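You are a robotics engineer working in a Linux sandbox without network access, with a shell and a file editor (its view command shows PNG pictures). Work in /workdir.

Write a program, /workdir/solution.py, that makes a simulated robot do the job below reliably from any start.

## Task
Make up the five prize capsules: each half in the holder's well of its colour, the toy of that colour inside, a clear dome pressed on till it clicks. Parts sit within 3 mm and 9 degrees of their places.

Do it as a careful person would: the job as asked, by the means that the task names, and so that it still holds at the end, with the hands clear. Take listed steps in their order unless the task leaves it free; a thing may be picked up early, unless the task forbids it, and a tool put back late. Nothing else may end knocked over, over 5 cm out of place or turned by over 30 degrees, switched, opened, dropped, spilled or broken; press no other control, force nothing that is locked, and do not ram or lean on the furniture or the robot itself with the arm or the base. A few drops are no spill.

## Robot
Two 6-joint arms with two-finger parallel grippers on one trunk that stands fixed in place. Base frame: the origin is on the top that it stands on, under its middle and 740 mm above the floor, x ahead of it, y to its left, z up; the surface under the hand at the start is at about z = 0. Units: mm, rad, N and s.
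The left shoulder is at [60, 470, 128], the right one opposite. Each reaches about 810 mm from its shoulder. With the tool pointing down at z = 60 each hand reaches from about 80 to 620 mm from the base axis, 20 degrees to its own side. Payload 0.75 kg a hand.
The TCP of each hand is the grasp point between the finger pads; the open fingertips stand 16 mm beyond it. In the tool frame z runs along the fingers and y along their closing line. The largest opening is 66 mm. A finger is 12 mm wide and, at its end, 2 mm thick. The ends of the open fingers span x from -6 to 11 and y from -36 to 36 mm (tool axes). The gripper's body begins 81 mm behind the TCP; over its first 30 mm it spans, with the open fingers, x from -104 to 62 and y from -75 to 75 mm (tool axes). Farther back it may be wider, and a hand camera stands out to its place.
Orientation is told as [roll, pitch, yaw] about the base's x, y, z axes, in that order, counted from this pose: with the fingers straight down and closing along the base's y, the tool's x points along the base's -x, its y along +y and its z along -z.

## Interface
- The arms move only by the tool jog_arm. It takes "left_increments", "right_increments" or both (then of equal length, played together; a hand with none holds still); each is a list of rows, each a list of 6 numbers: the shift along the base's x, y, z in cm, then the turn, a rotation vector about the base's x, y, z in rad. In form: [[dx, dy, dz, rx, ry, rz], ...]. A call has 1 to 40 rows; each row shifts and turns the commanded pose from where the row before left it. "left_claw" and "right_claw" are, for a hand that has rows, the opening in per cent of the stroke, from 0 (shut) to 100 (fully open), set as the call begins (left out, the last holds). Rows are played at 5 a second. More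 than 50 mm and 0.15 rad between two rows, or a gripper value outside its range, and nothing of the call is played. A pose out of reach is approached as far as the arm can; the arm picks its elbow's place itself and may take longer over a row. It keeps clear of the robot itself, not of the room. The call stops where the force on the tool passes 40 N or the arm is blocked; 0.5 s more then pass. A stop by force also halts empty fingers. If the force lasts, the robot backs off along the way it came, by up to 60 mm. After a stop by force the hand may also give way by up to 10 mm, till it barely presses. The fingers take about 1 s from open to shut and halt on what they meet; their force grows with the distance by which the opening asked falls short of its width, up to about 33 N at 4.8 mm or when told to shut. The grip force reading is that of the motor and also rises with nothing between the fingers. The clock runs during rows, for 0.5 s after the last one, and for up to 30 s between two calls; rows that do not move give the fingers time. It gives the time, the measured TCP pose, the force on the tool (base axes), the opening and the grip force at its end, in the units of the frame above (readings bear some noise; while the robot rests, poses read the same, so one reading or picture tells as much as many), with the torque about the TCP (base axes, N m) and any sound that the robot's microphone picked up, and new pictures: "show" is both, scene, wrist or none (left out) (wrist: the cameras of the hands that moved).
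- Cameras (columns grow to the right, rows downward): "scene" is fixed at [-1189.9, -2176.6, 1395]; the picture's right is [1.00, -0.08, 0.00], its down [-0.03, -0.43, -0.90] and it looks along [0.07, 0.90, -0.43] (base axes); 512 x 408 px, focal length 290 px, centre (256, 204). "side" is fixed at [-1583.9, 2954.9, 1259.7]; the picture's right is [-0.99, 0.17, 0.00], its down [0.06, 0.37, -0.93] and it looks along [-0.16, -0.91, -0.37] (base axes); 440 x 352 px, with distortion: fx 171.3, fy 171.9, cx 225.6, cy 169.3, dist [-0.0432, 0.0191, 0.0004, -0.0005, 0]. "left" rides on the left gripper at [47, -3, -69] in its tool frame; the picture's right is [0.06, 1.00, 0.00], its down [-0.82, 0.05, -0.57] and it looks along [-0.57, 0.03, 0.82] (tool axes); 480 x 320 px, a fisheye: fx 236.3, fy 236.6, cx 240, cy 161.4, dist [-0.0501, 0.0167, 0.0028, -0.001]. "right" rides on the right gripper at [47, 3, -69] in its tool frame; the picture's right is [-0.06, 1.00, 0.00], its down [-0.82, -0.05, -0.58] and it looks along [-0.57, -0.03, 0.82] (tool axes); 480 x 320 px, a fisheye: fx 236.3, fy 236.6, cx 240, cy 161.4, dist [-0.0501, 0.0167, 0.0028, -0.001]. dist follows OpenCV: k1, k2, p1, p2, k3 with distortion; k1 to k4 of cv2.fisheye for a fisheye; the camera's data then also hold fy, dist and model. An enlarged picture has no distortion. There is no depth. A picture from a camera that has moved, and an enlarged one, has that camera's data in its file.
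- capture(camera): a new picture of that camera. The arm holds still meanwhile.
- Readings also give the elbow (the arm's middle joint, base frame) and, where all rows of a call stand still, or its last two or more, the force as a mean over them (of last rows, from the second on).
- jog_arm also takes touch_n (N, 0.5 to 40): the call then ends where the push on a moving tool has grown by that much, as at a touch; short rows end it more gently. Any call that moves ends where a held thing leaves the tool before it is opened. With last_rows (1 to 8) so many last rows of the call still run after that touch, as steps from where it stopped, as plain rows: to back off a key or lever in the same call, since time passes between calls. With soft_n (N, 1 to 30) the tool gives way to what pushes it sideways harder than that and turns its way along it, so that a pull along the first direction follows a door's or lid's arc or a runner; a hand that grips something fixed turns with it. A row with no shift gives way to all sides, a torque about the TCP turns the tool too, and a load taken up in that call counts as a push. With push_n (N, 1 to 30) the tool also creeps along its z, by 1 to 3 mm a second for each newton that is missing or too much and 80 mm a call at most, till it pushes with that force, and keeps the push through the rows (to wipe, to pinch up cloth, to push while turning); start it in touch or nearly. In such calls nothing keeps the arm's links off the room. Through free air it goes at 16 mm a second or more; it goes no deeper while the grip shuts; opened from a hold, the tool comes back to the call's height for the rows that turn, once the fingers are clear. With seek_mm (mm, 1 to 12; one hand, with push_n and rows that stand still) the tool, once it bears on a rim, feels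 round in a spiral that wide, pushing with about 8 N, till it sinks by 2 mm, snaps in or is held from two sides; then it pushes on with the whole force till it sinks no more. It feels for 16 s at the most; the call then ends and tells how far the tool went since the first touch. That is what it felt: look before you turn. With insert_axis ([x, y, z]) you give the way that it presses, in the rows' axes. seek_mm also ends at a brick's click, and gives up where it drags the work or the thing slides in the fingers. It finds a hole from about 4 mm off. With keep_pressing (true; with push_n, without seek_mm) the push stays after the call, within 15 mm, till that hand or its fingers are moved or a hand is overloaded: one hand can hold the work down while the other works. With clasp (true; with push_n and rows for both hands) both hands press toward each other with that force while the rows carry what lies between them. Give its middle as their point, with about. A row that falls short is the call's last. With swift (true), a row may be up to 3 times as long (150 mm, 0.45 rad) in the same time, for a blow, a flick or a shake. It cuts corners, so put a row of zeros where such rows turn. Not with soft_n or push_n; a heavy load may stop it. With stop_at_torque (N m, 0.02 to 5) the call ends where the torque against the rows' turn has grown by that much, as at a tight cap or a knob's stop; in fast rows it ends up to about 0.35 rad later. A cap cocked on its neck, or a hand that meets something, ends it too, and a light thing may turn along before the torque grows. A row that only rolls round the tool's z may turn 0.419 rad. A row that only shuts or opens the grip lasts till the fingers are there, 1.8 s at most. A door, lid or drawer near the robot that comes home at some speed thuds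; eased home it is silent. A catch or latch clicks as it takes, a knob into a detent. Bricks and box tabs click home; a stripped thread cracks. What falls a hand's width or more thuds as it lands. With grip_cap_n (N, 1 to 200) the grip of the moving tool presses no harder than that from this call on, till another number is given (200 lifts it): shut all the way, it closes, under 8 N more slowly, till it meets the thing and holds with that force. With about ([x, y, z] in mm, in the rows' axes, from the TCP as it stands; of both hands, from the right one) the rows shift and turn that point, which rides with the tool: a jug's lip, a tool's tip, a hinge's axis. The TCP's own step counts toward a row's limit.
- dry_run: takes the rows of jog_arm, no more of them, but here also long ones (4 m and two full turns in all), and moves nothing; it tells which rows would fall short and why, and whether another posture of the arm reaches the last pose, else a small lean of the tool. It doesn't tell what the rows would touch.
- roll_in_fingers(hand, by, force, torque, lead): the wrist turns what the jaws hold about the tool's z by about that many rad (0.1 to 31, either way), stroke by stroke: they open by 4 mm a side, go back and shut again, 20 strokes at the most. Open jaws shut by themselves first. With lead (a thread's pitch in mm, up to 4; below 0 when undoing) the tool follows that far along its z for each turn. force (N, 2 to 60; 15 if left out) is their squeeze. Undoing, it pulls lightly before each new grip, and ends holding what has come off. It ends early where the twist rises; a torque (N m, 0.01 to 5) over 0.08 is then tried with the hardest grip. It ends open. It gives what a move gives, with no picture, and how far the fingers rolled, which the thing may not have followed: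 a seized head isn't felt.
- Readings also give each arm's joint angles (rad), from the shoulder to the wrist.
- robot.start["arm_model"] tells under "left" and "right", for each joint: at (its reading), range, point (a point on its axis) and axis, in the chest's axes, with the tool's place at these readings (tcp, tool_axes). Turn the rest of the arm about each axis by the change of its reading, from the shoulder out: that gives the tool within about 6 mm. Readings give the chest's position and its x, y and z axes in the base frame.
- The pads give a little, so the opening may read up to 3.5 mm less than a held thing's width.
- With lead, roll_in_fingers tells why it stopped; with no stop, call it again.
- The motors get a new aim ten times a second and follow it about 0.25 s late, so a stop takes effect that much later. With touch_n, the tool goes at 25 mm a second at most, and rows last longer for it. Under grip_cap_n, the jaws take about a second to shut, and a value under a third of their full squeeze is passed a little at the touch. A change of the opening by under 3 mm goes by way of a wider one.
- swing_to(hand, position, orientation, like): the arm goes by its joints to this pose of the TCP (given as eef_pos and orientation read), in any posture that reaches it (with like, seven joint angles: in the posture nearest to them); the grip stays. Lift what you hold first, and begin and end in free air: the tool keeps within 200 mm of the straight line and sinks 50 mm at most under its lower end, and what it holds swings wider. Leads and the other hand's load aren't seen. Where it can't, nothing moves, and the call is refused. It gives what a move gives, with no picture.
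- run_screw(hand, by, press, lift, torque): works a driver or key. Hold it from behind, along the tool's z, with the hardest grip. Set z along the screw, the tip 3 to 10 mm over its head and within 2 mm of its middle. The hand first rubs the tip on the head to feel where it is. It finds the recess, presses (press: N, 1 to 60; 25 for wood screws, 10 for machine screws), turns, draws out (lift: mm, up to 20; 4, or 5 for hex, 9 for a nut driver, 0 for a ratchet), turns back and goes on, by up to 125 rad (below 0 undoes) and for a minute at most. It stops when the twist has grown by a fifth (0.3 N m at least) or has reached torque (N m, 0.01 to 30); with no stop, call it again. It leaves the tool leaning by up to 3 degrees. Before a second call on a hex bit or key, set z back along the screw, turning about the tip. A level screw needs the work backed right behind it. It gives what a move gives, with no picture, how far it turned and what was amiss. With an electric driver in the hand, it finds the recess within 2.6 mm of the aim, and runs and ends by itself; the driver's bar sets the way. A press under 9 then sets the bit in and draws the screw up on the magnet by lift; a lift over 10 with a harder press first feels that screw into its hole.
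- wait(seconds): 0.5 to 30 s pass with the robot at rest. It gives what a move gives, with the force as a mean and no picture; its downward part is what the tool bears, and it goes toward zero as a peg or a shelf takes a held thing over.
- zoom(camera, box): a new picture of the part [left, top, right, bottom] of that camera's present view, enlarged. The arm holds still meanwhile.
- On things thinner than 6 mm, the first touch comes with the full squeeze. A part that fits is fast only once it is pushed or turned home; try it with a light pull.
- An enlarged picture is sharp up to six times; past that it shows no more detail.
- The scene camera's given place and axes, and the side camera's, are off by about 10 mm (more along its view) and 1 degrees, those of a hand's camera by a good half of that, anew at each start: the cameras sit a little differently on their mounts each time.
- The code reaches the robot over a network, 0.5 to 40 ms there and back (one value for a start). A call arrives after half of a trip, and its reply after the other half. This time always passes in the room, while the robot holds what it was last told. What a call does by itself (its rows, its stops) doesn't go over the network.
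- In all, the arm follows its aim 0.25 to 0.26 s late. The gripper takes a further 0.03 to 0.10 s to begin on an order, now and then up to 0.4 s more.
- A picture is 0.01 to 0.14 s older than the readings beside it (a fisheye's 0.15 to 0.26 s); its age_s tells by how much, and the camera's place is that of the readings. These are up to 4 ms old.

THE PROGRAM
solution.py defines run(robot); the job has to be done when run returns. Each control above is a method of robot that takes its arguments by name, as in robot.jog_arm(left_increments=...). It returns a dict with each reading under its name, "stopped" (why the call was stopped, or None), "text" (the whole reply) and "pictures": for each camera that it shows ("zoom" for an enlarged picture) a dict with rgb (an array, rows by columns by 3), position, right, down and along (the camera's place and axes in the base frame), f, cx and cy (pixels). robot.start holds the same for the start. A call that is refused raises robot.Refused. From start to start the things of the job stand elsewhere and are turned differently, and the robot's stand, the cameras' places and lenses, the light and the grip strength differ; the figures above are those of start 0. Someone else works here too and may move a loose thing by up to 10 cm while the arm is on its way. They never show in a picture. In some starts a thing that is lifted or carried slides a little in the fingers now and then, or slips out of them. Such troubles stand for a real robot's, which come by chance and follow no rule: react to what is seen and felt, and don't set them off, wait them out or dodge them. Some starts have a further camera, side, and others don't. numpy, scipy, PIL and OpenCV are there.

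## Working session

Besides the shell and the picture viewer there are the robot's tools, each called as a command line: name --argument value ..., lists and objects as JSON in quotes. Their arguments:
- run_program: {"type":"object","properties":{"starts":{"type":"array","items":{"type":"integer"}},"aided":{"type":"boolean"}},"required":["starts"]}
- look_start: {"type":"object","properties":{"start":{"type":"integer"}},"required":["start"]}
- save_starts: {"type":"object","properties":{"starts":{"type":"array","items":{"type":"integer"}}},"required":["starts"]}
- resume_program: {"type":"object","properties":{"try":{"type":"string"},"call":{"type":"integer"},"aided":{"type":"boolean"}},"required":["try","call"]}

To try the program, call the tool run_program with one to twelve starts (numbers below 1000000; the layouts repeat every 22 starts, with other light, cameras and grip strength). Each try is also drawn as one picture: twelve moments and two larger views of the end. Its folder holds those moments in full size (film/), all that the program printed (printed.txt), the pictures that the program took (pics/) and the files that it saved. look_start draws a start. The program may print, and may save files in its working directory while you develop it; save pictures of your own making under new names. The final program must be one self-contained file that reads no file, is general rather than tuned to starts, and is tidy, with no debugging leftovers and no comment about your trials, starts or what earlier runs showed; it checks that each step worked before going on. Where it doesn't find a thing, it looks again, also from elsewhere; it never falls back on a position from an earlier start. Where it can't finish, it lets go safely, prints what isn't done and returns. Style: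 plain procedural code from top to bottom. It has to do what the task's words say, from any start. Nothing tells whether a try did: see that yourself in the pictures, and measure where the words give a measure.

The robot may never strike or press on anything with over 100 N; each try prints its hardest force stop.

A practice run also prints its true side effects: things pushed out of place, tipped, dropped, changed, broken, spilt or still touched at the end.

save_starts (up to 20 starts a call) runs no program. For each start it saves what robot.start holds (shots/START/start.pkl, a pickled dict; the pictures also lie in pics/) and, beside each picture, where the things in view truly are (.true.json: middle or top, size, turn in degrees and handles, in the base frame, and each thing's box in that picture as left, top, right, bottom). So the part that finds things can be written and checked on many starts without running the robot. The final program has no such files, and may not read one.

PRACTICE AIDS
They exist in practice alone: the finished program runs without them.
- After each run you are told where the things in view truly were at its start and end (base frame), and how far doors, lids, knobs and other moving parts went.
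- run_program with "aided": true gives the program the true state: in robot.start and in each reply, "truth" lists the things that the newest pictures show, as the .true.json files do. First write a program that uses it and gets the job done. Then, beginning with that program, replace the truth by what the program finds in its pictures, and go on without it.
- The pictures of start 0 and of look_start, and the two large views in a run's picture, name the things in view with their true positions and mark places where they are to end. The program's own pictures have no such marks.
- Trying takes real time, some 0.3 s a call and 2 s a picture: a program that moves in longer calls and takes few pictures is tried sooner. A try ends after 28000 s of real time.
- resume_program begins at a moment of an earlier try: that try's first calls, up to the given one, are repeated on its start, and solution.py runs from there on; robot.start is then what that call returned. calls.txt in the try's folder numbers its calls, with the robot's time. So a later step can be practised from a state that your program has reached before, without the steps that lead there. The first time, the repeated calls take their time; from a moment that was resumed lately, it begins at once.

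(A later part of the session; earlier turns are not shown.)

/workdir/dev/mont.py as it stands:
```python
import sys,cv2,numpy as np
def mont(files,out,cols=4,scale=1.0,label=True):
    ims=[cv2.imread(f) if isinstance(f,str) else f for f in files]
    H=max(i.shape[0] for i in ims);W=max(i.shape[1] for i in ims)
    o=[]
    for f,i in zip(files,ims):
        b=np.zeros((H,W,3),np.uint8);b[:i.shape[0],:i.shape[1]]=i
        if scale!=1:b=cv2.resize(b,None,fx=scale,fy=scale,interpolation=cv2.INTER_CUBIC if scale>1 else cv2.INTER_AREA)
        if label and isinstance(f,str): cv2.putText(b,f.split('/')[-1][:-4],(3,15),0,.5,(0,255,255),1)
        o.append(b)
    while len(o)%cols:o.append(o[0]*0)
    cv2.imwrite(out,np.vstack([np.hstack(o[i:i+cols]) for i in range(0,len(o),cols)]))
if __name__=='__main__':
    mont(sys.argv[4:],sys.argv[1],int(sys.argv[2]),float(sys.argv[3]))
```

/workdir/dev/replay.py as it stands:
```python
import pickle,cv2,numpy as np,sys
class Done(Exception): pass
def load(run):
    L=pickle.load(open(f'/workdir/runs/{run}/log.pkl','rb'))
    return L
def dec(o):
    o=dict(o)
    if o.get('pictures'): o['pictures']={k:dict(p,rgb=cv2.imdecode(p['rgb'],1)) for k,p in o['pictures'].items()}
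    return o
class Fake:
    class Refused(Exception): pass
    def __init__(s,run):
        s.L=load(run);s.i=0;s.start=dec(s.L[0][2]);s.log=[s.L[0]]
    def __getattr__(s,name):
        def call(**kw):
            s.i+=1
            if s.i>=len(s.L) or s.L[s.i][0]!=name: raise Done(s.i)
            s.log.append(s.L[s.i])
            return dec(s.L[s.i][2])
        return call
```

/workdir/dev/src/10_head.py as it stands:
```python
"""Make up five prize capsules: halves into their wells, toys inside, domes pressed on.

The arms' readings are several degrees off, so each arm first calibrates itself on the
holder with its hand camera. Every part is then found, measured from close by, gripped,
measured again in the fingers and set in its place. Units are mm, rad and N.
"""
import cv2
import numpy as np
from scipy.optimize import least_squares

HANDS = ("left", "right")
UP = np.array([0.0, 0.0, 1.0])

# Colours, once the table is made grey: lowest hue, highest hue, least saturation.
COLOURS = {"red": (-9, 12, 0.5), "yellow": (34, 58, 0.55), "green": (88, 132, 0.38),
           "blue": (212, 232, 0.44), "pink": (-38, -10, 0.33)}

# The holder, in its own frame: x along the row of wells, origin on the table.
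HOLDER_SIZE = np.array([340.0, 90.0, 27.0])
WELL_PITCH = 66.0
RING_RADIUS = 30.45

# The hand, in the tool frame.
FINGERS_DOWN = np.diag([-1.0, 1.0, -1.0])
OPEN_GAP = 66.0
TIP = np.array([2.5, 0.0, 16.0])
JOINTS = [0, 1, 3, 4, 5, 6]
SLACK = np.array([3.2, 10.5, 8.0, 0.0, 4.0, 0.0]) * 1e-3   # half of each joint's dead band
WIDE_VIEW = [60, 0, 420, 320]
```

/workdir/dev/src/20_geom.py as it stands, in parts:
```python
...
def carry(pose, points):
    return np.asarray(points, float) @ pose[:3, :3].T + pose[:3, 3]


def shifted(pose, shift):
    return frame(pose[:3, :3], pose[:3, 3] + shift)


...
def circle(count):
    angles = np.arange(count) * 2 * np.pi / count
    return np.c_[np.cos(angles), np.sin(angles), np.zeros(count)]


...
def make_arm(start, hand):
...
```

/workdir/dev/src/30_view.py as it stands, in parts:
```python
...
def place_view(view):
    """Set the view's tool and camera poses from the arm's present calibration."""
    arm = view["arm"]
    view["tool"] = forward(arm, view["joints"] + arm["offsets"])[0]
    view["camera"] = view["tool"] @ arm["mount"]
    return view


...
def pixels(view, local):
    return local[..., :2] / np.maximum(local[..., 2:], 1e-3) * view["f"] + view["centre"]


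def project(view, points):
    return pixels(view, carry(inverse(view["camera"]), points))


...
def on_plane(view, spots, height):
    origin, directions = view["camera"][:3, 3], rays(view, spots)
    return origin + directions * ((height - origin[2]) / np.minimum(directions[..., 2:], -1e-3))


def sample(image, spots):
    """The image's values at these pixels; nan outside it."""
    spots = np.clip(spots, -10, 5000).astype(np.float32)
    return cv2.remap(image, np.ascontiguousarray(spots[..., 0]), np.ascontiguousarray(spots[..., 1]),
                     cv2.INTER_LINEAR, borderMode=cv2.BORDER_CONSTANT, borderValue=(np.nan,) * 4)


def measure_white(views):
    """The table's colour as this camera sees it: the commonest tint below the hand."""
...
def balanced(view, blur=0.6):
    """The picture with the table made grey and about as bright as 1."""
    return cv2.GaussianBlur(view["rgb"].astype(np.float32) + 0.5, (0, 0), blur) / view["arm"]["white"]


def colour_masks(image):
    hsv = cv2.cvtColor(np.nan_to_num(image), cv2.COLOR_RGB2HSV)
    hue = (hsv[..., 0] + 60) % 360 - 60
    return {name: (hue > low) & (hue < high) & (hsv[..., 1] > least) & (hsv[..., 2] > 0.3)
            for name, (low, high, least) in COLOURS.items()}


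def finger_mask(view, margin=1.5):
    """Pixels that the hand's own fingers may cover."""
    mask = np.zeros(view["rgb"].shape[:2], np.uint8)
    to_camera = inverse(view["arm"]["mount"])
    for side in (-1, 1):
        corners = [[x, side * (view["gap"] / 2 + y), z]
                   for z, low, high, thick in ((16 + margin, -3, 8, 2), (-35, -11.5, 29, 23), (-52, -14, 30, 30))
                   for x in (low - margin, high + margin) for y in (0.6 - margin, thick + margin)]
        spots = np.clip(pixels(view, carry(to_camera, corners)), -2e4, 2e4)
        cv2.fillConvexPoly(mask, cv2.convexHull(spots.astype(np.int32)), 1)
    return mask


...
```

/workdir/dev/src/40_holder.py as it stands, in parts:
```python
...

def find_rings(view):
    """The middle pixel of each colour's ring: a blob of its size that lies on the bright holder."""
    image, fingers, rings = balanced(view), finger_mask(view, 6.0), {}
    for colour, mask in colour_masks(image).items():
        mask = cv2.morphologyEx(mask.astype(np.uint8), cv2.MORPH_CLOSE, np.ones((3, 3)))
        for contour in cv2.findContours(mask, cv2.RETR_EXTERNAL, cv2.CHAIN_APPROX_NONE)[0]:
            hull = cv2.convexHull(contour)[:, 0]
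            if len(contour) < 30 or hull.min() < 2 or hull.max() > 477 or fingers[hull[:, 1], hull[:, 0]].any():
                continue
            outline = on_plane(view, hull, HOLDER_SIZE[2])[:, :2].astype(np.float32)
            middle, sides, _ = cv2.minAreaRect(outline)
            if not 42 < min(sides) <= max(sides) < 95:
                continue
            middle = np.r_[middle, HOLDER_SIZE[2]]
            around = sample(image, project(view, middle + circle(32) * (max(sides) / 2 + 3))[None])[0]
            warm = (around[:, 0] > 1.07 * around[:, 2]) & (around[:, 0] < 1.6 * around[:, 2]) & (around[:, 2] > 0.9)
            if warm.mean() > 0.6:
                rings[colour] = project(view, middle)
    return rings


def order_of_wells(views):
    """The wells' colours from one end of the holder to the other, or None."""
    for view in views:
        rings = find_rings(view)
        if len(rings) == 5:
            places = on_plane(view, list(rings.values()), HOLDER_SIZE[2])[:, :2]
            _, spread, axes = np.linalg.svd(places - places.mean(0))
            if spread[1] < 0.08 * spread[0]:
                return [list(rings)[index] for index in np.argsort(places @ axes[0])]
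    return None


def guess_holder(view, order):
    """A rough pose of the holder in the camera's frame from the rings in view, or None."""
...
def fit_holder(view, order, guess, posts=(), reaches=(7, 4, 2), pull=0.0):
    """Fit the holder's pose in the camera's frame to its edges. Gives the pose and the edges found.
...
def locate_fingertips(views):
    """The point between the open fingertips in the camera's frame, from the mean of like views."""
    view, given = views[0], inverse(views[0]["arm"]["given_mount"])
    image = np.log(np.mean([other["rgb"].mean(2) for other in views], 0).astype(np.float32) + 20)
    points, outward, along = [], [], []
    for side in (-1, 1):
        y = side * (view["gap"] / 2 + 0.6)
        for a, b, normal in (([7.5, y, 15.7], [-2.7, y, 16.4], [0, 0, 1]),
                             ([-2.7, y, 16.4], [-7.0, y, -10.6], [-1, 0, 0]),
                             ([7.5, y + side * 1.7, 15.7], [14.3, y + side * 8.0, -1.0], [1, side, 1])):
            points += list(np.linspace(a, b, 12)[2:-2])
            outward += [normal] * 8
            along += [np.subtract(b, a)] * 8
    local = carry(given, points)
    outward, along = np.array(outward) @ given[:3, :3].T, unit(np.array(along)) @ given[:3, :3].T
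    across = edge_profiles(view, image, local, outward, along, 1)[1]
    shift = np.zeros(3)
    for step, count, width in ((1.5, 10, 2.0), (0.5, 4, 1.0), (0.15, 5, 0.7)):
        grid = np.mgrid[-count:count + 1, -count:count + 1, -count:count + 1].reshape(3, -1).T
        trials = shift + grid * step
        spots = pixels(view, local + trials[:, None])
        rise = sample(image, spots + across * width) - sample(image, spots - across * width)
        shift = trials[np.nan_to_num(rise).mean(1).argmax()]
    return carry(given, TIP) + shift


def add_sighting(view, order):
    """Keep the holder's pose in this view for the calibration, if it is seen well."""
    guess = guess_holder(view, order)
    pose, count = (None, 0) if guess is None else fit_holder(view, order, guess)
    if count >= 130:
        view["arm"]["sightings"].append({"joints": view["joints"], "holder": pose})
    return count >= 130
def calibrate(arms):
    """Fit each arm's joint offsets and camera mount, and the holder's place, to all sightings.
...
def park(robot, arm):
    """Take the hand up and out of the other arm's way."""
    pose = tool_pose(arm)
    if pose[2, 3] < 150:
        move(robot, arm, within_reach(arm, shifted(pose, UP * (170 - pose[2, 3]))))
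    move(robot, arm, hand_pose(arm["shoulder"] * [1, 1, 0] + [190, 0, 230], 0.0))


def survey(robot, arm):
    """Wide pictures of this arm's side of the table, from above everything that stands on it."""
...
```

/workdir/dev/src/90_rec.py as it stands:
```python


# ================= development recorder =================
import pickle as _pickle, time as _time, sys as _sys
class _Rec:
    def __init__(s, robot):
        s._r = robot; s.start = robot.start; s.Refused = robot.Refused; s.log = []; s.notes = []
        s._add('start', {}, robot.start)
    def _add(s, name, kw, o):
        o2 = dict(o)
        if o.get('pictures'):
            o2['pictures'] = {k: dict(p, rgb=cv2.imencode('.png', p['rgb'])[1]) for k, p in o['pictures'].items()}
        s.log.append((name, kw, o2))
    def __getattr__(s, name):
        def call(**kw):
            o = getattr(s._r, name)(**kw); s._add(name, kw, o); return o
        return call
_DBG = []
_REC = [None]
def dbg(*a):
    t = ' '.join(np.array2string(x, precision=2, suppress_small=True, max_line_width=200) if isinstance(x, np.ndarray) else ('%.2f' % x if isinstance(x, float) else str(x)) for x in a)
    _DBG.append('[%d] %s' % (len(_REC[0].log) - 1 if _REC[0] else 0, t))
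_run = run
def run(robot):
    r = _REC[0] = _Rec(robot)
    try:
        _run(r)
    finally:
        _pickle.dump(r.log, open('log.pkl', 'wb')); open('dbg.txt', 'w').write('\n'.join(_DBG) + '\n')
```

View /workdir/v/a.png

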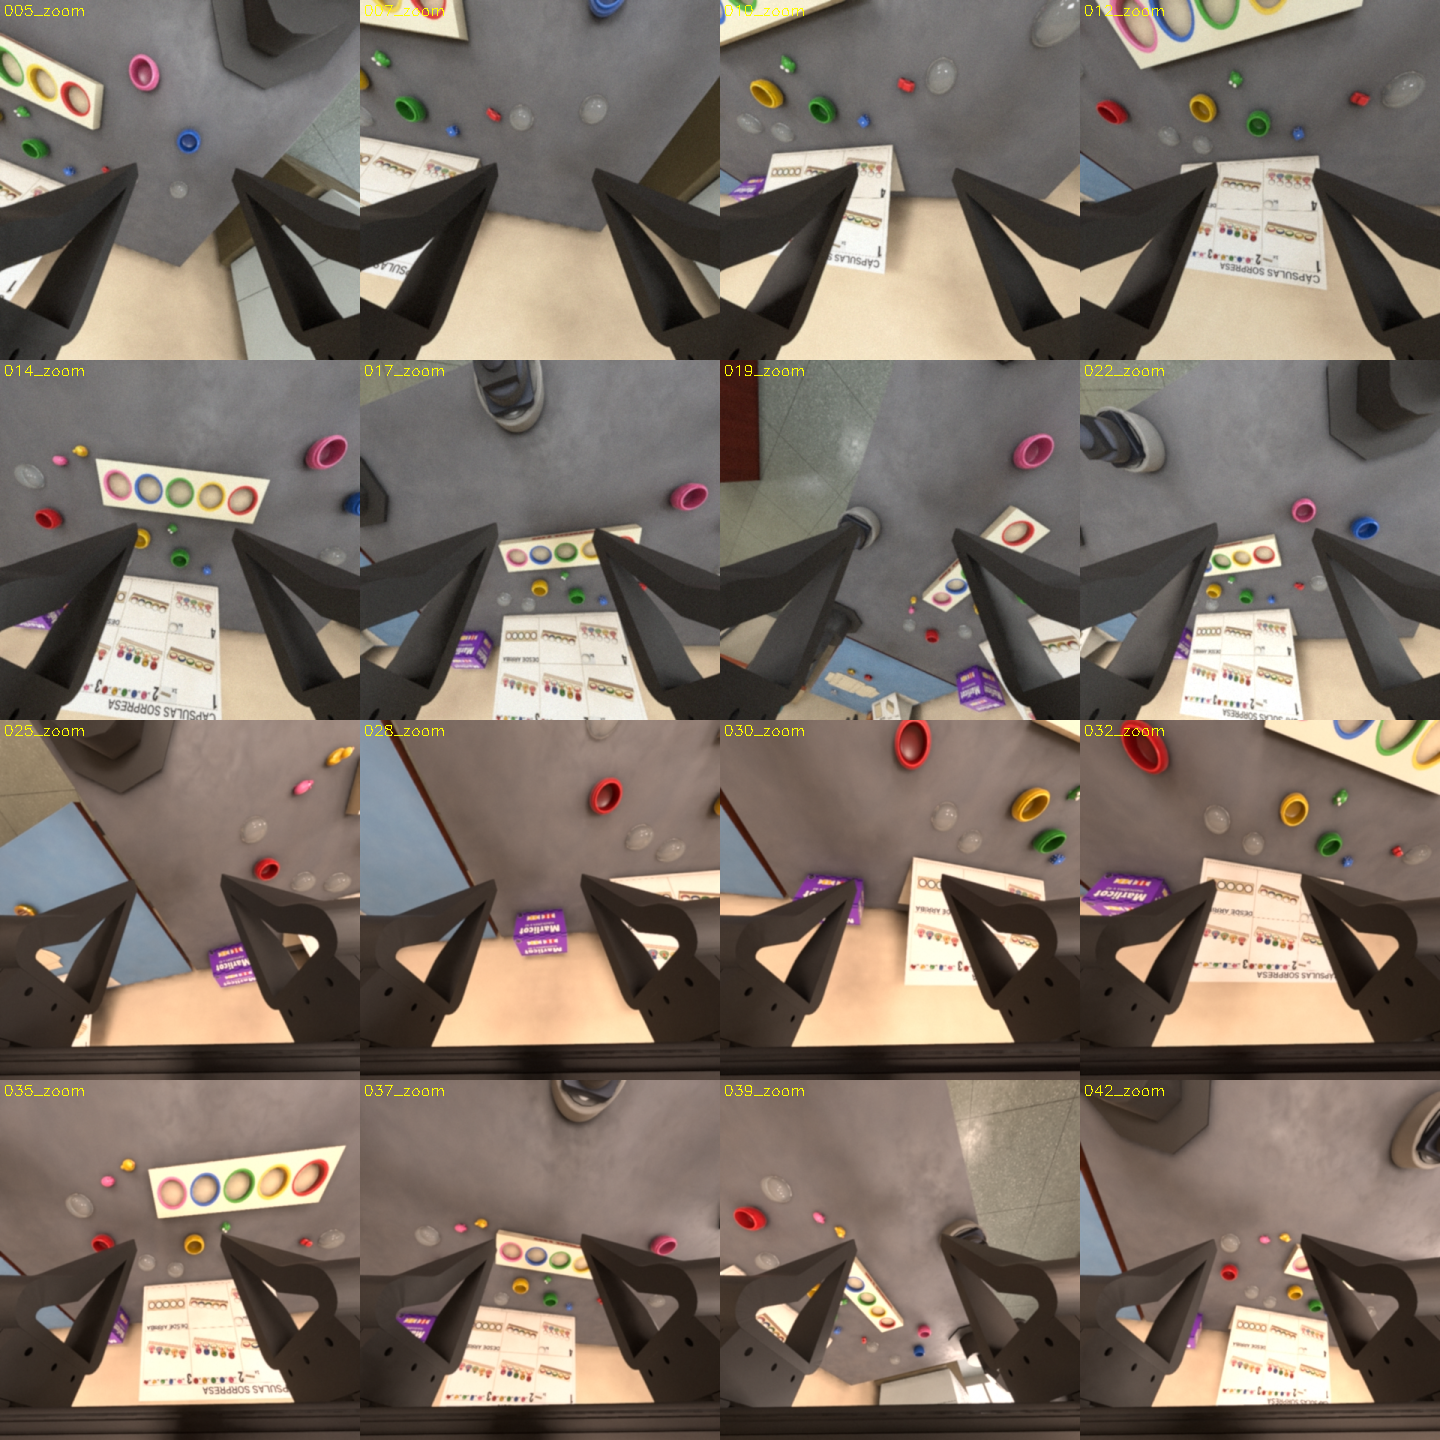

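```bash
cd /workdir/dev; cat > lib.py <<'E'
import glob,sys,numpy as np
for _f in sorted(glob.glob('/workdir/dev/src/[1-8]*.py')):
    exec(compile(open(_f).read(),_f,'exec'))
from replay import *
from mont import mont
def dbg(*a):
    print(' '.join(np.array2string(x, precision=2, suppress_small=True, max_line_width=200) if isinstance(x, np.ndarray) else ('%.2f' % x if isinstance(x, float) else str(x)) for x in a))
np.set_printoptions(precision=2,suppress=True,linewidth=200)
E
cat > t1.py <<'E'
exec(open('lib.py').read())
robot=Fake('006_start22')
arms=[make_arm(robot.start,h) for h in HANDS]
for arm in arms: park(robot,arm)
V={}
for arm in arms:
    print(arm['given_mount'][:3,3],arm['lens'])
    V[arm['name']]=survey(robot,arm); park(robot,arm)
    arm['white']=measure_white(V[arm['name']]); arm['tips']=locate_fingertips(V[arm['name']])
for h in HANDS:
    for v in V[h]: print(h,{k:x.round() for k,x in find_rings(v).items()})
ims=[]
for h in HANDS:
    v=V[h][4]; im=balanced(v)
    m=colour_masks(im); o=np.clip(im*100,0,255).astype(np.uint8)
    ims.append(o[...,::-1].copy())
    o=o//3
    for c,col in zip(m,[(255,0,0),(255,255,0),(0,255,0),(0,0,255),(255,0,255)]): o[m[c]]=col
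    o[finger_mask(v,6.)>0]+=np.uint8(40)
    ims.append(o[...,::-1].copy())
mont(ims,'../v/a.png',2,1.4)
E
python3 t1.py
```

```text
[ 48.84  -3.73 -68.2 ] {'f': 236.3, 'cx': 240.0, 'cy': 161.4}
[ 47.64   2.43 -67.71] {'f': 236.3, 'cx': 240.0, 'cy': 161.4}
left {'red': array([ 99., 133.])}
left {}
left {}
left {}
left {'green': array([240., 178.]), 'pink': array([155., 168.])}
left {'green': array([275., 259.])}
left {}
left {}
right {}
right {}
right {}
right {}
right {}
right {}
right {}
right {}
```

View /workdir/v/a.png

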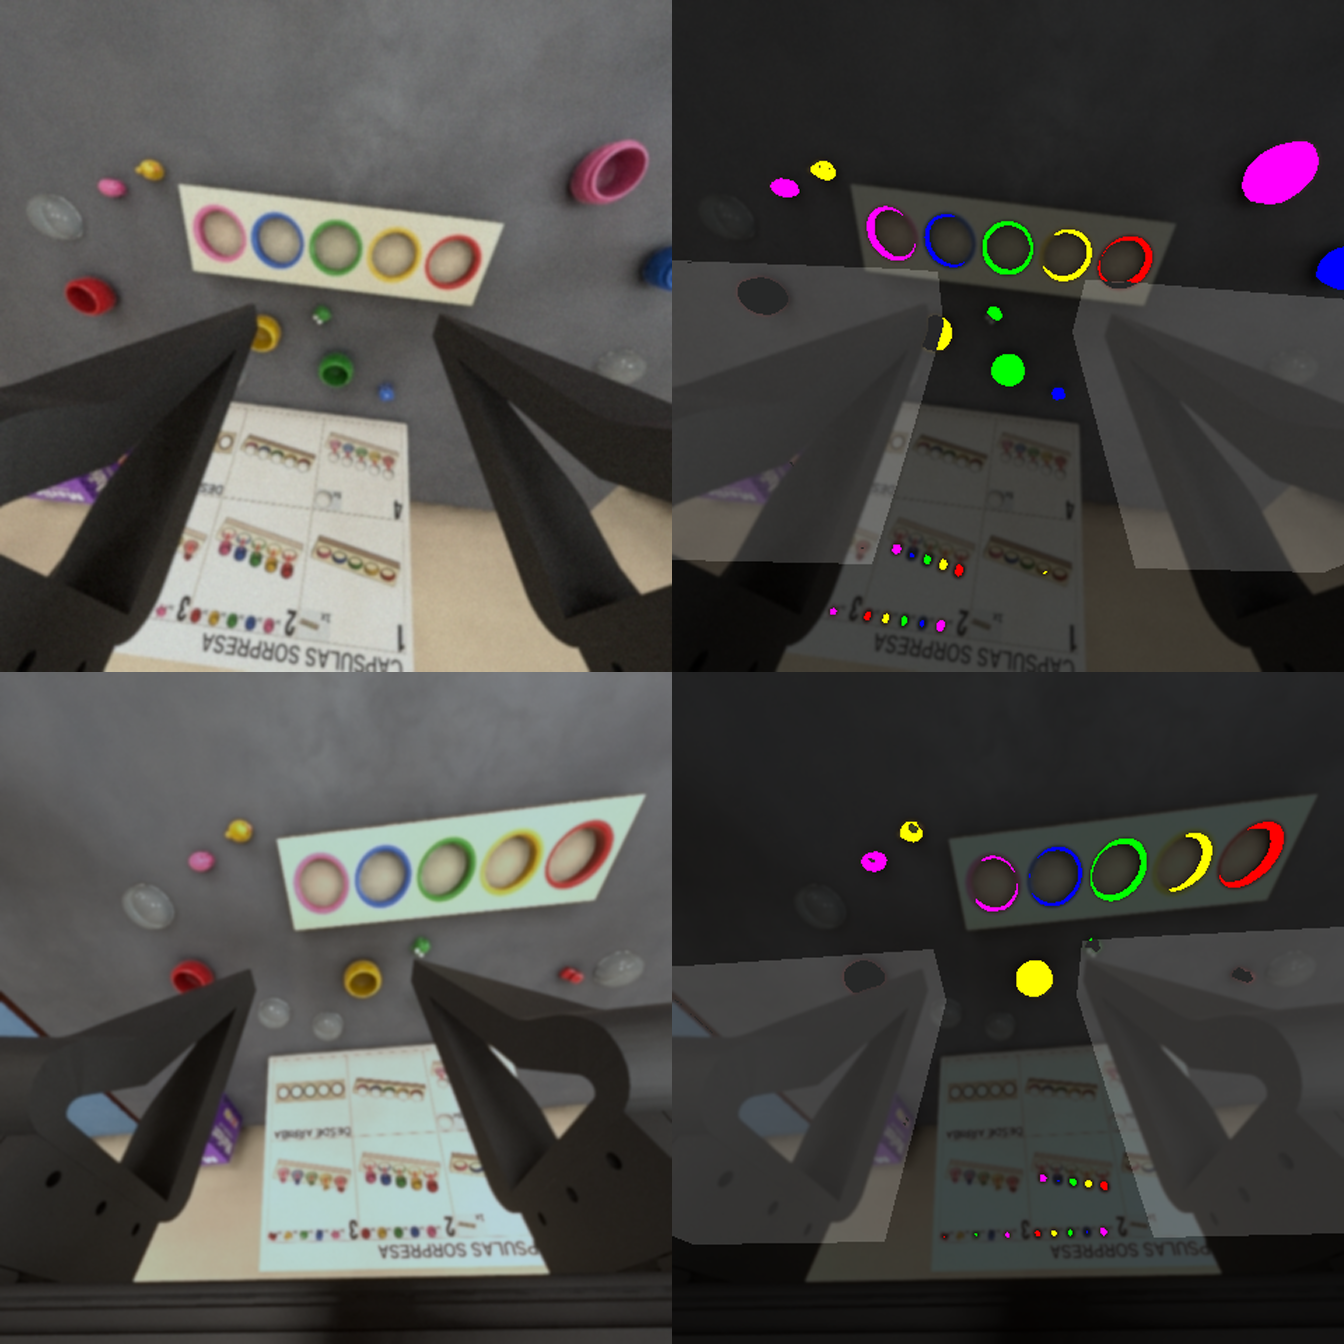

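```bash
cd /workdir/dev; python3 - <<'E'
import re
p='src/30_view.py'; s=open(p).read()
s=s.replace('''    """The picture with the table made grey and about as bright as 1."""
    return cv2.GaussianBlur(view["rgb"].astype(np.float32) + 0.5, (0, 0), blur) / view["arm"]["white"]
''','''    """The picture with the table made grey and about as bright as 1; glare comes out white."""
    white = view["arm"]["white"]
    image = np.minimum((view["rgb"].astype(np.float32) + 0.5) / white, 255 / white.max())
    return cv2.GaussianBlur(image, (0, 0), blur)
''')
s=s.replace('''def colour_masks(image):
    hsv = cv2.cvtColor(np.nan_to_num(image), cv2.COLOR_RGB2HSV)
    hue = (hsv[..., 0] + 60) % 360 - 60
    return {name: (hue > low) & (hue < high) & (hsv[..., 1] > least) & (hsv[..., 2] > 0.3)
''','''def colour_masks(image, paler=0.0):
    hsv = cv2.cvtColor(np.nan_to_num(image), cv2.COLOR_RGB2HSV)
    hue = (hsv[..., 0] + 60) % 360 - 60
    return {name: (hue > low) & (hue < high) & (hsv[..., 1] > least - paler) & (hsv[..., 2] > 0.3)
''')
s=s.replace('''        corners = [[x, side * (view["gap"] / 2 + y), z]
                   for z, low, high, thick in ((16 + margin, -3, 8, 2), (-35, -11.5, 29, 23), (-52, -14, 30, 30))
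                   for x in (low - margin, high + margin) for y in (0.6 - margin, thick + margin)]
        spots = np.clip(pixels(view, carry(to_camera, corners)), -2e4, 2e4)
        cv2.fillConvexPoly(mask, cv2.convexHull(spots.astype(np.int32)), 1)
    return mask
''','''        corners = [[x, side * (view["gap"] / 2 + y), z]
                   for z, low, high, thick in ((16.4, -3, 8, 2.6), (-35, -11.5, 28, 23), (-70, -20, 20, 45))
                   for x in (low, high) for y in (0.6, thick)]
        spots = np.clip(pixels(view, carry(to_camera, corners)), -2e4, 2e4)
        cv2.fillConvexPoly(mask, cv2.convexHull(spots.astype(np.int32)), 1)
    return (cv2.distanceTransform(1 - mask, cv2.DIST_L2, 3) <= margin * view["f"] / 90).astype(np.uint8)
''')
open(p,'w').write(s)
p='src/40_holder.py'; s=open(p).read()
a=s.index('def find_rings'); b=s.index('def order_of_wells')
s=s[:a]+'''def find_rings(view):
    """The middle pixel of each colour's ring: a blob of its size that lies on the bright holder."""
    image, fingers, rings = balanced(view), finger_mask(view), {}
    for colour, mask in colour_masks(image, 0.16).items():
        mask = cv2.morphologyEx(mask.astype(np.uint8), cv2.MORPH_CLOSE, np.ones((5, 5)))
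        for contour in cv2.findContours(mask, cv2.RETR_EXTERNAL, cv2.CHAIN_APPROX_NONE)[0]:
            hull = cv2.convexHull(contour)[:, 0]
            if len(contour) < 30 or hull.min() < 2 or hull.max() > 477 or fingers[hull[:, 1], hull[:, 0]].any():
                continue
            outline = on_plane(view, hull, HOLDER_SIZE[2])[:, :2].astype(np.float32)
            middle, sides, _ = cv2.minAreaRect(outline)
            if not 42 < min(sides) <= max(sides) < 95:
                continue
            middle = np.r_[middle, HOLDER_SIZE[2]]
            around = sample(image, project(view, middle + circle(32) * (max(sides) / 2 + 4))[None])[0].min(1)
            if (around > 1.2).mean() > 0.5:
                rings[colour] = project(view, middle)
    return rings


'''+s[b:]
s=s.replace('''    return carry(given, TIP) + shift
''','''    return carry(given, TIP) + shift


def know_camera(arm, views):
    """Learn the camera's colour cast and where it sits against the fingers."""
    arm["tips"] = locate_fingertips(views)
    arm["mount"] = shifted(arm["mount"], TIP - carry(arm["mount"], arm["tips"]))
    arm["white"] = measure_white([place_view(view) for view in views])
''')
open(p,'w').write(s)
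E
cat > t1.py <<'E'
exec(open('lib.py').read())
robot=Fake('006_start22')
arms=[make_arm(robot.start,h) for h in HANDS]
for arm in arms: park(robot,arm)
V={}
for arm in arms:
    V[arm['name']]=survey(robot,arm); park(robot,arm)
    know_camera(arm,V[arm['name']])
for h in HANDS:
    for v in V[h]: print(h,{k:x.round() for k,x in find_rings(v).items()})
ims=[]
for h in HANDS:
    v=V[h][4]; im=balanced(v)
    m=colour_masks(im,.16); o=np.clip(im*100,0,255).astype(np.uint8)
    o=o//2
    for c,col in zip(m,[(255,0,0),(255,255,0),(0,255,0),(0,0,255),(255,0,255)]): o[m[c]]=col
    o[finger_mask(v)>0]+=np.uint8(40)
    ims.append(o[...,::-1].copy())
mont(ims,'../v/a.png',2,1.4)
views=V['left']+V['right']
order=order_of_wells(views); dbg(order)
for v in views:
    g=guess_holder(v,order)
    if g is not None: print(fit_holder(v,order,g)[1])
dbg([add_sighting(v,order) for v in views])
holder,m=calibrate(arms); dbg(holder[:2,3],*m)
print([t for t in robot.start['truth'] if 'holder' in t['name']])
E
python3 t1.py
```

```text
left {'red': array([100., 133.]), 'yellow': array([ 55., 111.])}
left {}
left {}
left {}
left {'red': array([323., 188.]), 'yellow': array([281., 183.]), 'green': array([239., 178.]), 'blue': array([197., 173.]), 'pink': array([156., 167.])}
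left {'green': array([275., 260.]), 'blue': array([239., 264.]), 'pink': array([207., 266.])}
left {}
left {'red': array([244., 263.]), 'yellow': array([214., 266.])}
right {}
right {}
right {}
right {}
right {'red': array([413., 132.]), 'yellow': array([369., 137.]), 'green': array([318., 142.]), 'blue': array([273., 147.]), 'pink': array([229., 152.])}
right {'green': array([267., 241.])}
right {'green': array([195., 294.])}
right {}
['red', 'yellow', 'green', 'blue', 'pink']
207
103
189
[False, False, False, False, True, False, False, False, False, False, False, False, True, False, False, False]
[297.07  50.81] [1.68] [0.06]
[{'name': 'capsule holder', 'centre': [317.0, 51.0, 14.0], 'size': [340.0, 90.0, 27.0], 'yaw': -91.0, 'tilt': 0, 'foot_top_z': [0.0, 27.0]}]
```

View /workdir/v/a.png

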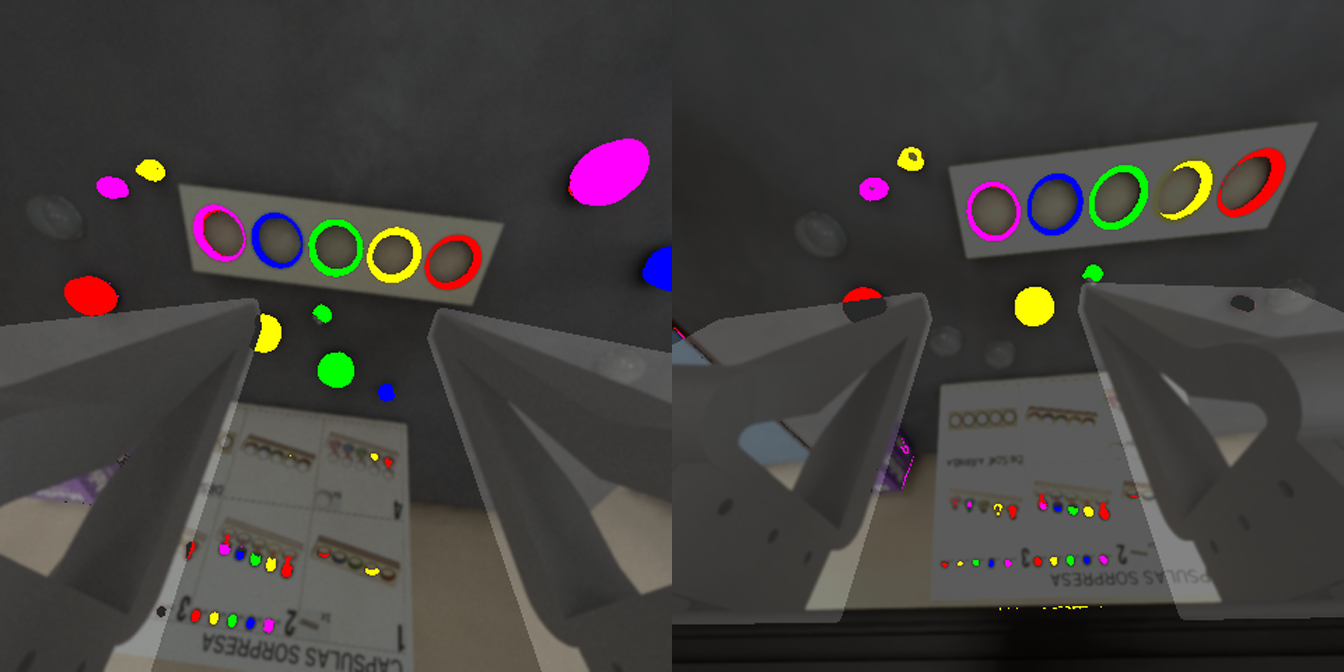

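```bash
cd /workdir/dev; python3 - <<'E'
p='src/40_holder.py'; s=open(p).read()
s=s.replace('''    image, fingers, rings = balanced(view), finger_mask(view), {}
    for colour, mask in colour_masks(image, 0.16)''','''    image, fingers, found = balanced(view), finger_mask(view), []
    for colour, mask in colour_masks(image, 0.16)''')
s=s.replace('''                rings[colour] = project(view, middle)
    return rings
''','''                found.append((cv2.contourArea(hull), colour, middle))
    rings = {}
    for _, colour, middle in sorted(found, key=lambda ring: -ring[0]):
        if colour not in rings and all(np.linalg.norm(middle - other) > 30 for other in rings.values()):
            rings[colour] = middle
    return {colour: project(view, middle) for colour, middle in rings.items()}
''')
open(p,'w').write(s)
p='src/x1.py'; s=open(p).read()
s=s.replace("arm['white']=measure_white(V[arm['name']]); arm['tips']=locate_fingertips(V[arm['name']])","know_camera(arm,V[arm['name']])")
open(p,'w').write(s)
E
python3 t1.py | tail -7; cat src/10_head.py src/20_geom.py src/30_view.py src/40_holder.py src/x1.py src/90_rec.py > ../solution.py
```

```text
['red', 'yellow', 'green', 'blue', 'pink']
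207
102
189
[False, False, False, False, True, False, False, False, False, False, False, False, True, False, False, False]
[297.07  50.81] [1.68] [0.06]
[{'name': 'capsule holder', 'centre': [317.0, 51.0, 14.0], 'size': [340.0, 90.0, 27.0], 'yaw': -91.0, 'tilt': 0, 'foot_top_z': [0.0, 27.0]}]
```

run_program --starts '[22]' --aided true

```text
start 22: the program ran to its end; ended at 246 s after 210 calls; force stops 0; side effects: none; picture: runs/007_start22/film.png
truly, at the start (base frame, mm): capsule holder middle [317.0, 51.0, 14.0], turned -91.0 degrees; capsule half middle [414.0, -278.0, 16.0], turned -11.0 degrees; toy car middle [476.0, 255.0, 9.0], turned -117.0 degrees; capsule half middle [442.0, -43.0, 16.0], turned 50.0 degrees; toy duck middle [259.0, -158.0, 11.0], turned 98.0 degrees; capsule half middle [490.0, 66.0, 16.0], turned -153.0 degrees; toy frog middle [409.0, 38.0, 9.0], turned -46.0 degrees; capsule half middle [300.0, 426.0, 16.0], turned -7.0 degrees; toy die middle [527.0, 149.0, 10.0], turned 111.0 degrees; capsule half middle [225.0, 303.0, 16.0], turned -10.0 degrees; toy pig middle [280.0, -208.0, 10.0], turned 96.0 degrees; capsule dome middle [319.0, -293.0, 13.0], turned 67.0 degrees; capsule dome middle [531.0, -104.0, 13.0], turned 146.0 degrees; capsule dome middle [495.0, -186.0, 13.0], turned -22.0 degrees; capsule dome middle [438.0, 458.0, 13.0], turned -170.0 degrees; capsule dome middle [474.0, 316.0, 13.0], turned -80.0 degrees
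truly, at the end (base frame, mm): capsule holder middle [317.0, 51.0, 14.0], turned -91.0 degrees; capsule half middle [316.0, -80.0, 28.0], turned 15.0 degrees; toy car middle [476.0, 255.0, 9.0], turned -117.0 degrees; capsule half middle [442.0, -43.0, 16.0], turned 50.0 degrees; toy duck middle [259.0, -158.0, 11.0], turned 98.0 degrees; capsule half middle [490.0, 66.0, 16.0], turned -153.0 degrees; toy frog middle [409.0, 38.0, 9.0], turned -46.0 degrees; capsule half middle [300.0, 426.0, 16.0], turned -7.0 degrees; toy die middle [527.0, 149.0, 10.0], turned 111.0 degrees; capsule half middle [320.0, 182.0, 28.0], turned 1.0 degrees; toy pig middle [280.0, -208.0, 10.0], turned 96.0 degrees; capsule dome middle [316.0, -80.0, 51.0], turned 90.0 degrees; capsule dome middle [531.0, -104.0, 13.0], turned 146.0 degrees; capsule dome middle [495.0, -186.0, 13.0], turned -22.0 degrees; capsule dome middle [335.0, 180.0, 50.0], turned 153.0 degrees; capsule dome middle [474.0, 316.0, 13.0], turned -80.0 degrees
```

```bash
cd /workdir/runs/007_start22; cut -c1-420 dbg.txt | grep -v -E '^(left_|right_|chest|time)' | head -150
```

```text
[19] white [116.5 114.5 114.5] tips [ 2.85  3.85 -1.3 ]
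[36] white [139.5 120.5 110.5] tips [-2.15 -3.35 11.85]
[36] ['red', 'yellow', 'green', 'blue', 'pink']
[36] [False, False, False, False, True, False, False, False, False, False, False, False, True, False, False, False]
[36] [298.27  49.21] [1.44] [0.06]
[38] (0, 0, 130) True
[40] (0.8, 0, 90) True
[42] (0.5, 0.4, 100) True
[44] (-0.5, 0.4, 100) True
[46] (-0.8, 0, 90) True
[48] (-0.2, 0.2, 60) True
[50] tips [ 2.85  3.85 -1.3 ]
[52] (0, 0, 130) True
[54] (0.8, 0, 90) True
[56] (0.5, 0.4, 100) True
[58] (-0.5, 0.4, 100) True
[60] (-0.8, 0, 90) True
[62] (-0.2, 0.2, 60) False
[64] tips [-2.15 -3.35 11.85]
[64] [320.91  47.39] -91.09 [4.94 3.71 1.14 0.87 3.22 1.49 2.27] [2.14 4.84 1.26 1.81 2.08 3.1 ]
[64] [-2.93 -0.74  0.29  8.02 -1.03  0.46] [ 50.88  -6.57 -65.15]
[64] [-0.14 -0.11  0.02 -0.52 -0.52  2.4 ] [ 52.83   3.92 -78.8 ]
[64] [{'name': 'capsule holder', 'centre': [317.0, 51.0, 14.0], 'size': [340.0, 90.0, 27.0], 'yaw': -91.0, 'tilt': 0, 'foot_top_z': [0.0, 27.0]}]
[66] go [225. 303.  90.] first [-2.29  4.54 -1.65] last [-2.29  4.54 -1.65] 1 [0.2 0.  3. ] None
[67] go [225. 303.  60.] first [ 0.13 -0.58 -1.31] last [ 0.13 -0.58 -1.31] 1 [-0.1 -0.7  3. ] None
[70] go [225. 303.  40.] first [-0.95 -0.04 -1.08] last [0.12 0.47 0.89] 2 [ 0.5  0.4 -4.4] None
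[72] go [225. 303.  17.] first [-0.4   0.14 -0.06] last [-0.4   0.14 -0.06] 1 [ 0.5 -1.2  2. ] None
[74] time: 101.4
left joints allow a turn about the tool's z of: [2.967, -2.967]
[76] go [225. 303.  87.] first [-0.61  0.2   1.52] last [-0.61  0.2   1.52] 1 [-0.1 -0.1 -2.7] None
[79] go [323.43 179.36  97.  ] first [-0.37 -1.47 -5.24] last [-0.41  0.96 -1.42] 2 [ 4.  -3.8  0.5] None
[84] go [323.43 179.36  52.  ] first [0.38 1.04 1.05] last [-0.15 -0.69  0.44] 5 [ 1.1 -0.3 -3.4] None
[87] go [323.43 179.36  17.  ] first [-1.91  1.28 20.9 ] last [-1.91  1.28 20.9 ] 1 [-0.6  0.5 -1.3] stopped in row 7 (left hand): the force on the tool changed by as much as was asked; the commanded pose now lies on the row's line, as far along as the tool got
[87] time: 114.6
left joints allow a turn about the tool's z of: [2.967, -2.967]
stopped in row 7 (left hand): the force on the tool changed by as much as was asked; the commanded pose now lies on the row's line, as far along as the tool got
[90] go [323.43 179.36 100.  ] first [ 0.1  -1.35 -1.39] last [ 0.1  -1.35 -1.39] 1 [ 0.6  0.3 -2.9] None
[91] [323.43 179.36   0.  ] [('capsule half', [319.0, 183.0, 28.0], 0, [12.0, 44.0])]
[93] go [438. 458.  90.] first [-0.62 -1.4   2.88] last [-0.62 -1.4   2.88] 1 [-5.7  0.1 -1.3] None
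[94] go [438. 458.  60.] first [-0.12 -0.49 -1.2 ] last [-0.12 -0.49 -1.2 ] 1 [1.2 0.  1.1] None
[102] go [438. 458.  40.] first [-0.63  0.51 -0.27] last [-0.16 -0.12  0.33] 7 [-3.7  0.4  1.1] None
[104] go [438. 458.   3.] first [ 0.05 -0.04  0.52] last [ 0.05 -0.04  0.52] 1 [1.1 0.6 4.8] None
[106] time: 134.5
left joints allow a turn about the tool's z of: [2.967, -2.967]
[108] go [438. 458.  73.] first [ 0.44 -5.06 -1.2 ] last [ 0.44 -5.06 -1.2 ] 1 [ 0.  -0.3 -3.4] None
[111] go [323.43 179.36  83.  ] first [3.08 2.87 2.12] last [-0.33 -1.43 -1.37] 2 [-3.1  3.8 -1. ] None
[113] go [323.43 179.36  58.  ] first [-0.75 -0.35 -0.63] last [ 0.51  0.33 -0.91] 2 [-2.9  3.3 -1. ] None
[120] go [323.43 179.36  49.  ] first [-0.57  0.59 -0.97] last [ 0.38 -0.2   1.21] 5 [-3.   3.8 -1.4] None
[122] go [323.43 179.36  28.  ] first [ 0.31  0.18 16.67] last [ 0.31  0.18 16.67] 1 [-0.6  0.3  1.6] stopped in row 6 (left hand): the force on the tool changed by as much as was asked; the commanded pose now lies on the row's line, as far along as the tool got
[122] time: 149.4
left joints allow a turn about the tool's z of: [2.967, -2.967]
stopped in row 6 (left hand): the force on the tool changed by as much as was asked; the commanded pose now lies on the row's line, as far along as the tool got
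[124] 8 [ 1.71 -0.39 42.75] time: 151.9
left joints allow a turn about the tool's z of: [2.967, -2.967]
[125] [('capsule half', [320.0, 183.0, 28.0], 1), ('capsule dome', [324.0, 179.0, 55.0], 6)]
[126] 15 [ 3.41 -2.8  38.65] time: 154.5
left joints allow a turn about the tool's z of: [2.967, -2.967]
[127] [('capsule half', [320.0, 182.0, 28.0], 1), ('capsule dome', [327.0, 176.0, 51.0], 18)]
[128] 25 [ 3.55 -3.85 37.95] time: 157.0
left joints allow a turn about the tool's z of: [2.967, -2.967]
[129] [('capsule half', [320.0, 182.0, 28.0], 3), ('capsule dome', [328.0, 175.0, 51.0], 23)]
[131] go [323.43 179.36 100.  ] first [ 1.44  6.29 -9.6 ] last [ 1.44  6.29 -9.6 ] 1 [ 0.1  0.8 -3.5] None
[132] [323.43 179.36   0.  ] [('capsule half', [320.0, 182.0, 28.0], 0, [12.0, 44.0]), ('capsule dome', [329.0, 178.0, 51.0], 22, [30.0, 73.0])]
[136] go [ 414. -278.   90.] first [-3.65 -1.82 -6.23] last [-3.65 -1.82 -6.23] 1 [-3.  -1.6  0.1] None
[137] go [ 414. -278.   60.] first [-0.01 -0.94 -1.33] last [-0.01 -0.94 -1.33] 1 [0.8 1.  1.8] None
[142] go [ 414. -278.   40.] first [-0.57 -0.31 -2.03] last [-0.27 -0.22 -0.12] 4 [ 0.7  0.3 -3. ] None
[146] go [ 414. -278.   17.] first [-1.91 -1.39  0.87] last [ 0.11 -0.22 -0.12] 3 [-0.9 -0.4 -2.4] None
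[148] time: 179.4
right joints allow a turn about the tool's z of: [2.967, -2.967]
[150] go [ 414. -278.   87.] first [ 0.98 -0.94 -1.93] last [ 0.98 -0.94 -1.93] 1 [ 0.8  0.3 -3.6] None
[152] go [318.4  -84.59  97.  ] first [-0.9   0.64  0.69] last [-0.9   0.64  0.69] 1 [-2.9 -4.8 -0.8] None
[156] go [318.4  -84.59  52.  ] first [ 1.48 -2.3  -1.41] last [ 0.77 -0.03 -0.32] 4 [ 0.7  1.2 -3.5] None
[159] go [318.4  -84.59  17.  ] first [ 0.03 -0.97 12.48] last [ 0.03 -0.97 12.48] 1 [-2.4 -0.9 -1.6] stopped in row 12 (right hand): the force on the tool changed by as much as was asked; the commanded pose now lies on the row's line, as far along as the tool got
[159] time: 192.0
right joints allow a turn about the tool's z of: [2.967, -2.967]
stopped in row 12 (right hand): the force on the tool changed by as much as was asked; the commanded pose now lies on the row's line, as far along as the tool got
[162] go [318.4  -84.59 100.  ] first [ 1.66  0.14 -3.1 ] last [ 1.66  0.14 -3.1 ] 1 [ 1.8 -0.2 -1.9] None
[163] [318.4  -84.59   0.  ] [('capsule half', [315.0, -82.0, 28.0], 0, [12.0, 44.0])]
[165] go [ 319. -293.   90.] first [-2.78  1.09  8.58] last [-2.78  1.09  8.58] 1 [3.5 3.5 0.1] None
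[166] go [ 319. -293.   60.] first [-0.77 -0.85  0.1 ] last [-0.77 -0.85  0.1 ] 1 [0.  0.5 2.8] None
[174] go [ 319. -293.   40.] first [-0.97 -1.05 -1.3 ] last [-0.54 -0.28  0.01] 7 [ 1.4  2.  -1.9] None
[178] go [ 319. -293.    3.] first [-2.48 -2.54 -1.48] last [-0.12 -0.19 -0.68] 3 [ 0.2  0.9 -2.5] None
[180] time: 213.1
right joints allow a turn about the tool's z of: [2.967, -2.967]
[182] go [ 319. -293.   73.] first [-0.94 -0.15 -1.19] last [-0.94 -0.15 -1.19] 1 [ 0.9 -0.4 -3.6] None
[185] go [318.4  -84.59  83.  ] first [ 0.89 -0.88 -3.82] last [0.28 0.98 2.18] 2 [-0.7 -1.7 -2. ] None
[192] go [318.4  -84.59  58.  ] first [-0.48 -0.62 -1.61] last [ 1.01 -0.07  0.78] 7 [-1.1 -0.7 -1.8] None
[196] go [318.4  -84.59  49.  ] first [-1.01 -0.55  0.88] last [-0.28  0.23  0.28] 2 [-1.9 -3.   0. ] None
[198] go [318.4  -84.59  28.  ] first [ 0.57  0.7  14.78] last [ 0.57  0.7  14.78] 1 [ 0.   0.6 -2.7] stopped in row 5 (right hand): the force on the tool changed by as much as was asked; the commanded pose now lies on the row's line, as far along as the tool got
[198] time: 229.2
right joints allow a turn about the tool's z of: [2.967, -2.967]
heard: snap
stopped in row 5 (right hand): the force on the tool changed by as much as was asked; the commanded pose now lies on the row's line, as far along as the tool got
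[200] 8 [ 1.77  2.37 41.08] time: 231.8
right joints allow a turn about the tool's z of: [2.967, -2.967]
[201] [('capsule half', [316.0, -80.0, 28.0], 0), ('capsule dome', [316.0, -80.0, 51.0], 0)]
[202] 15 [ 2.22  2.95 40.78] time: 234.3
right joints allow a turn about the tool's z of: [2.967, -2.967]
[203] [('capsule half', [316.0, -80.0, 28.0], 1), ('capsule dome', [316.0, -80.0, 51.0], 1)]
[204] 25 [ 4.65  7.23 27.29] time: 236.9
right joints allow a turn about the tool's z of: [2.967, -2.967]
[205] [('capsule half', [316.0, -80.0, 28.0], 0), ('capsule dome', [316.0, -80.0, 51.0], 0)]
[207] go [318.4  -84.59 100.  ] first [ -8.2   -2.2  -26.57] last [ -8.2   -2.2  -26.57] 1 [ 0.1  0.5 -3.8] None
[208] [318.4  -84.59   0.  ] [('capsule half', [316.0, -80.0, 28.0], 0, [12.0, 44.0]), ('capsule dome', [316.0, -80.0, 51.0], 0, [38.0, 64.0])]
```

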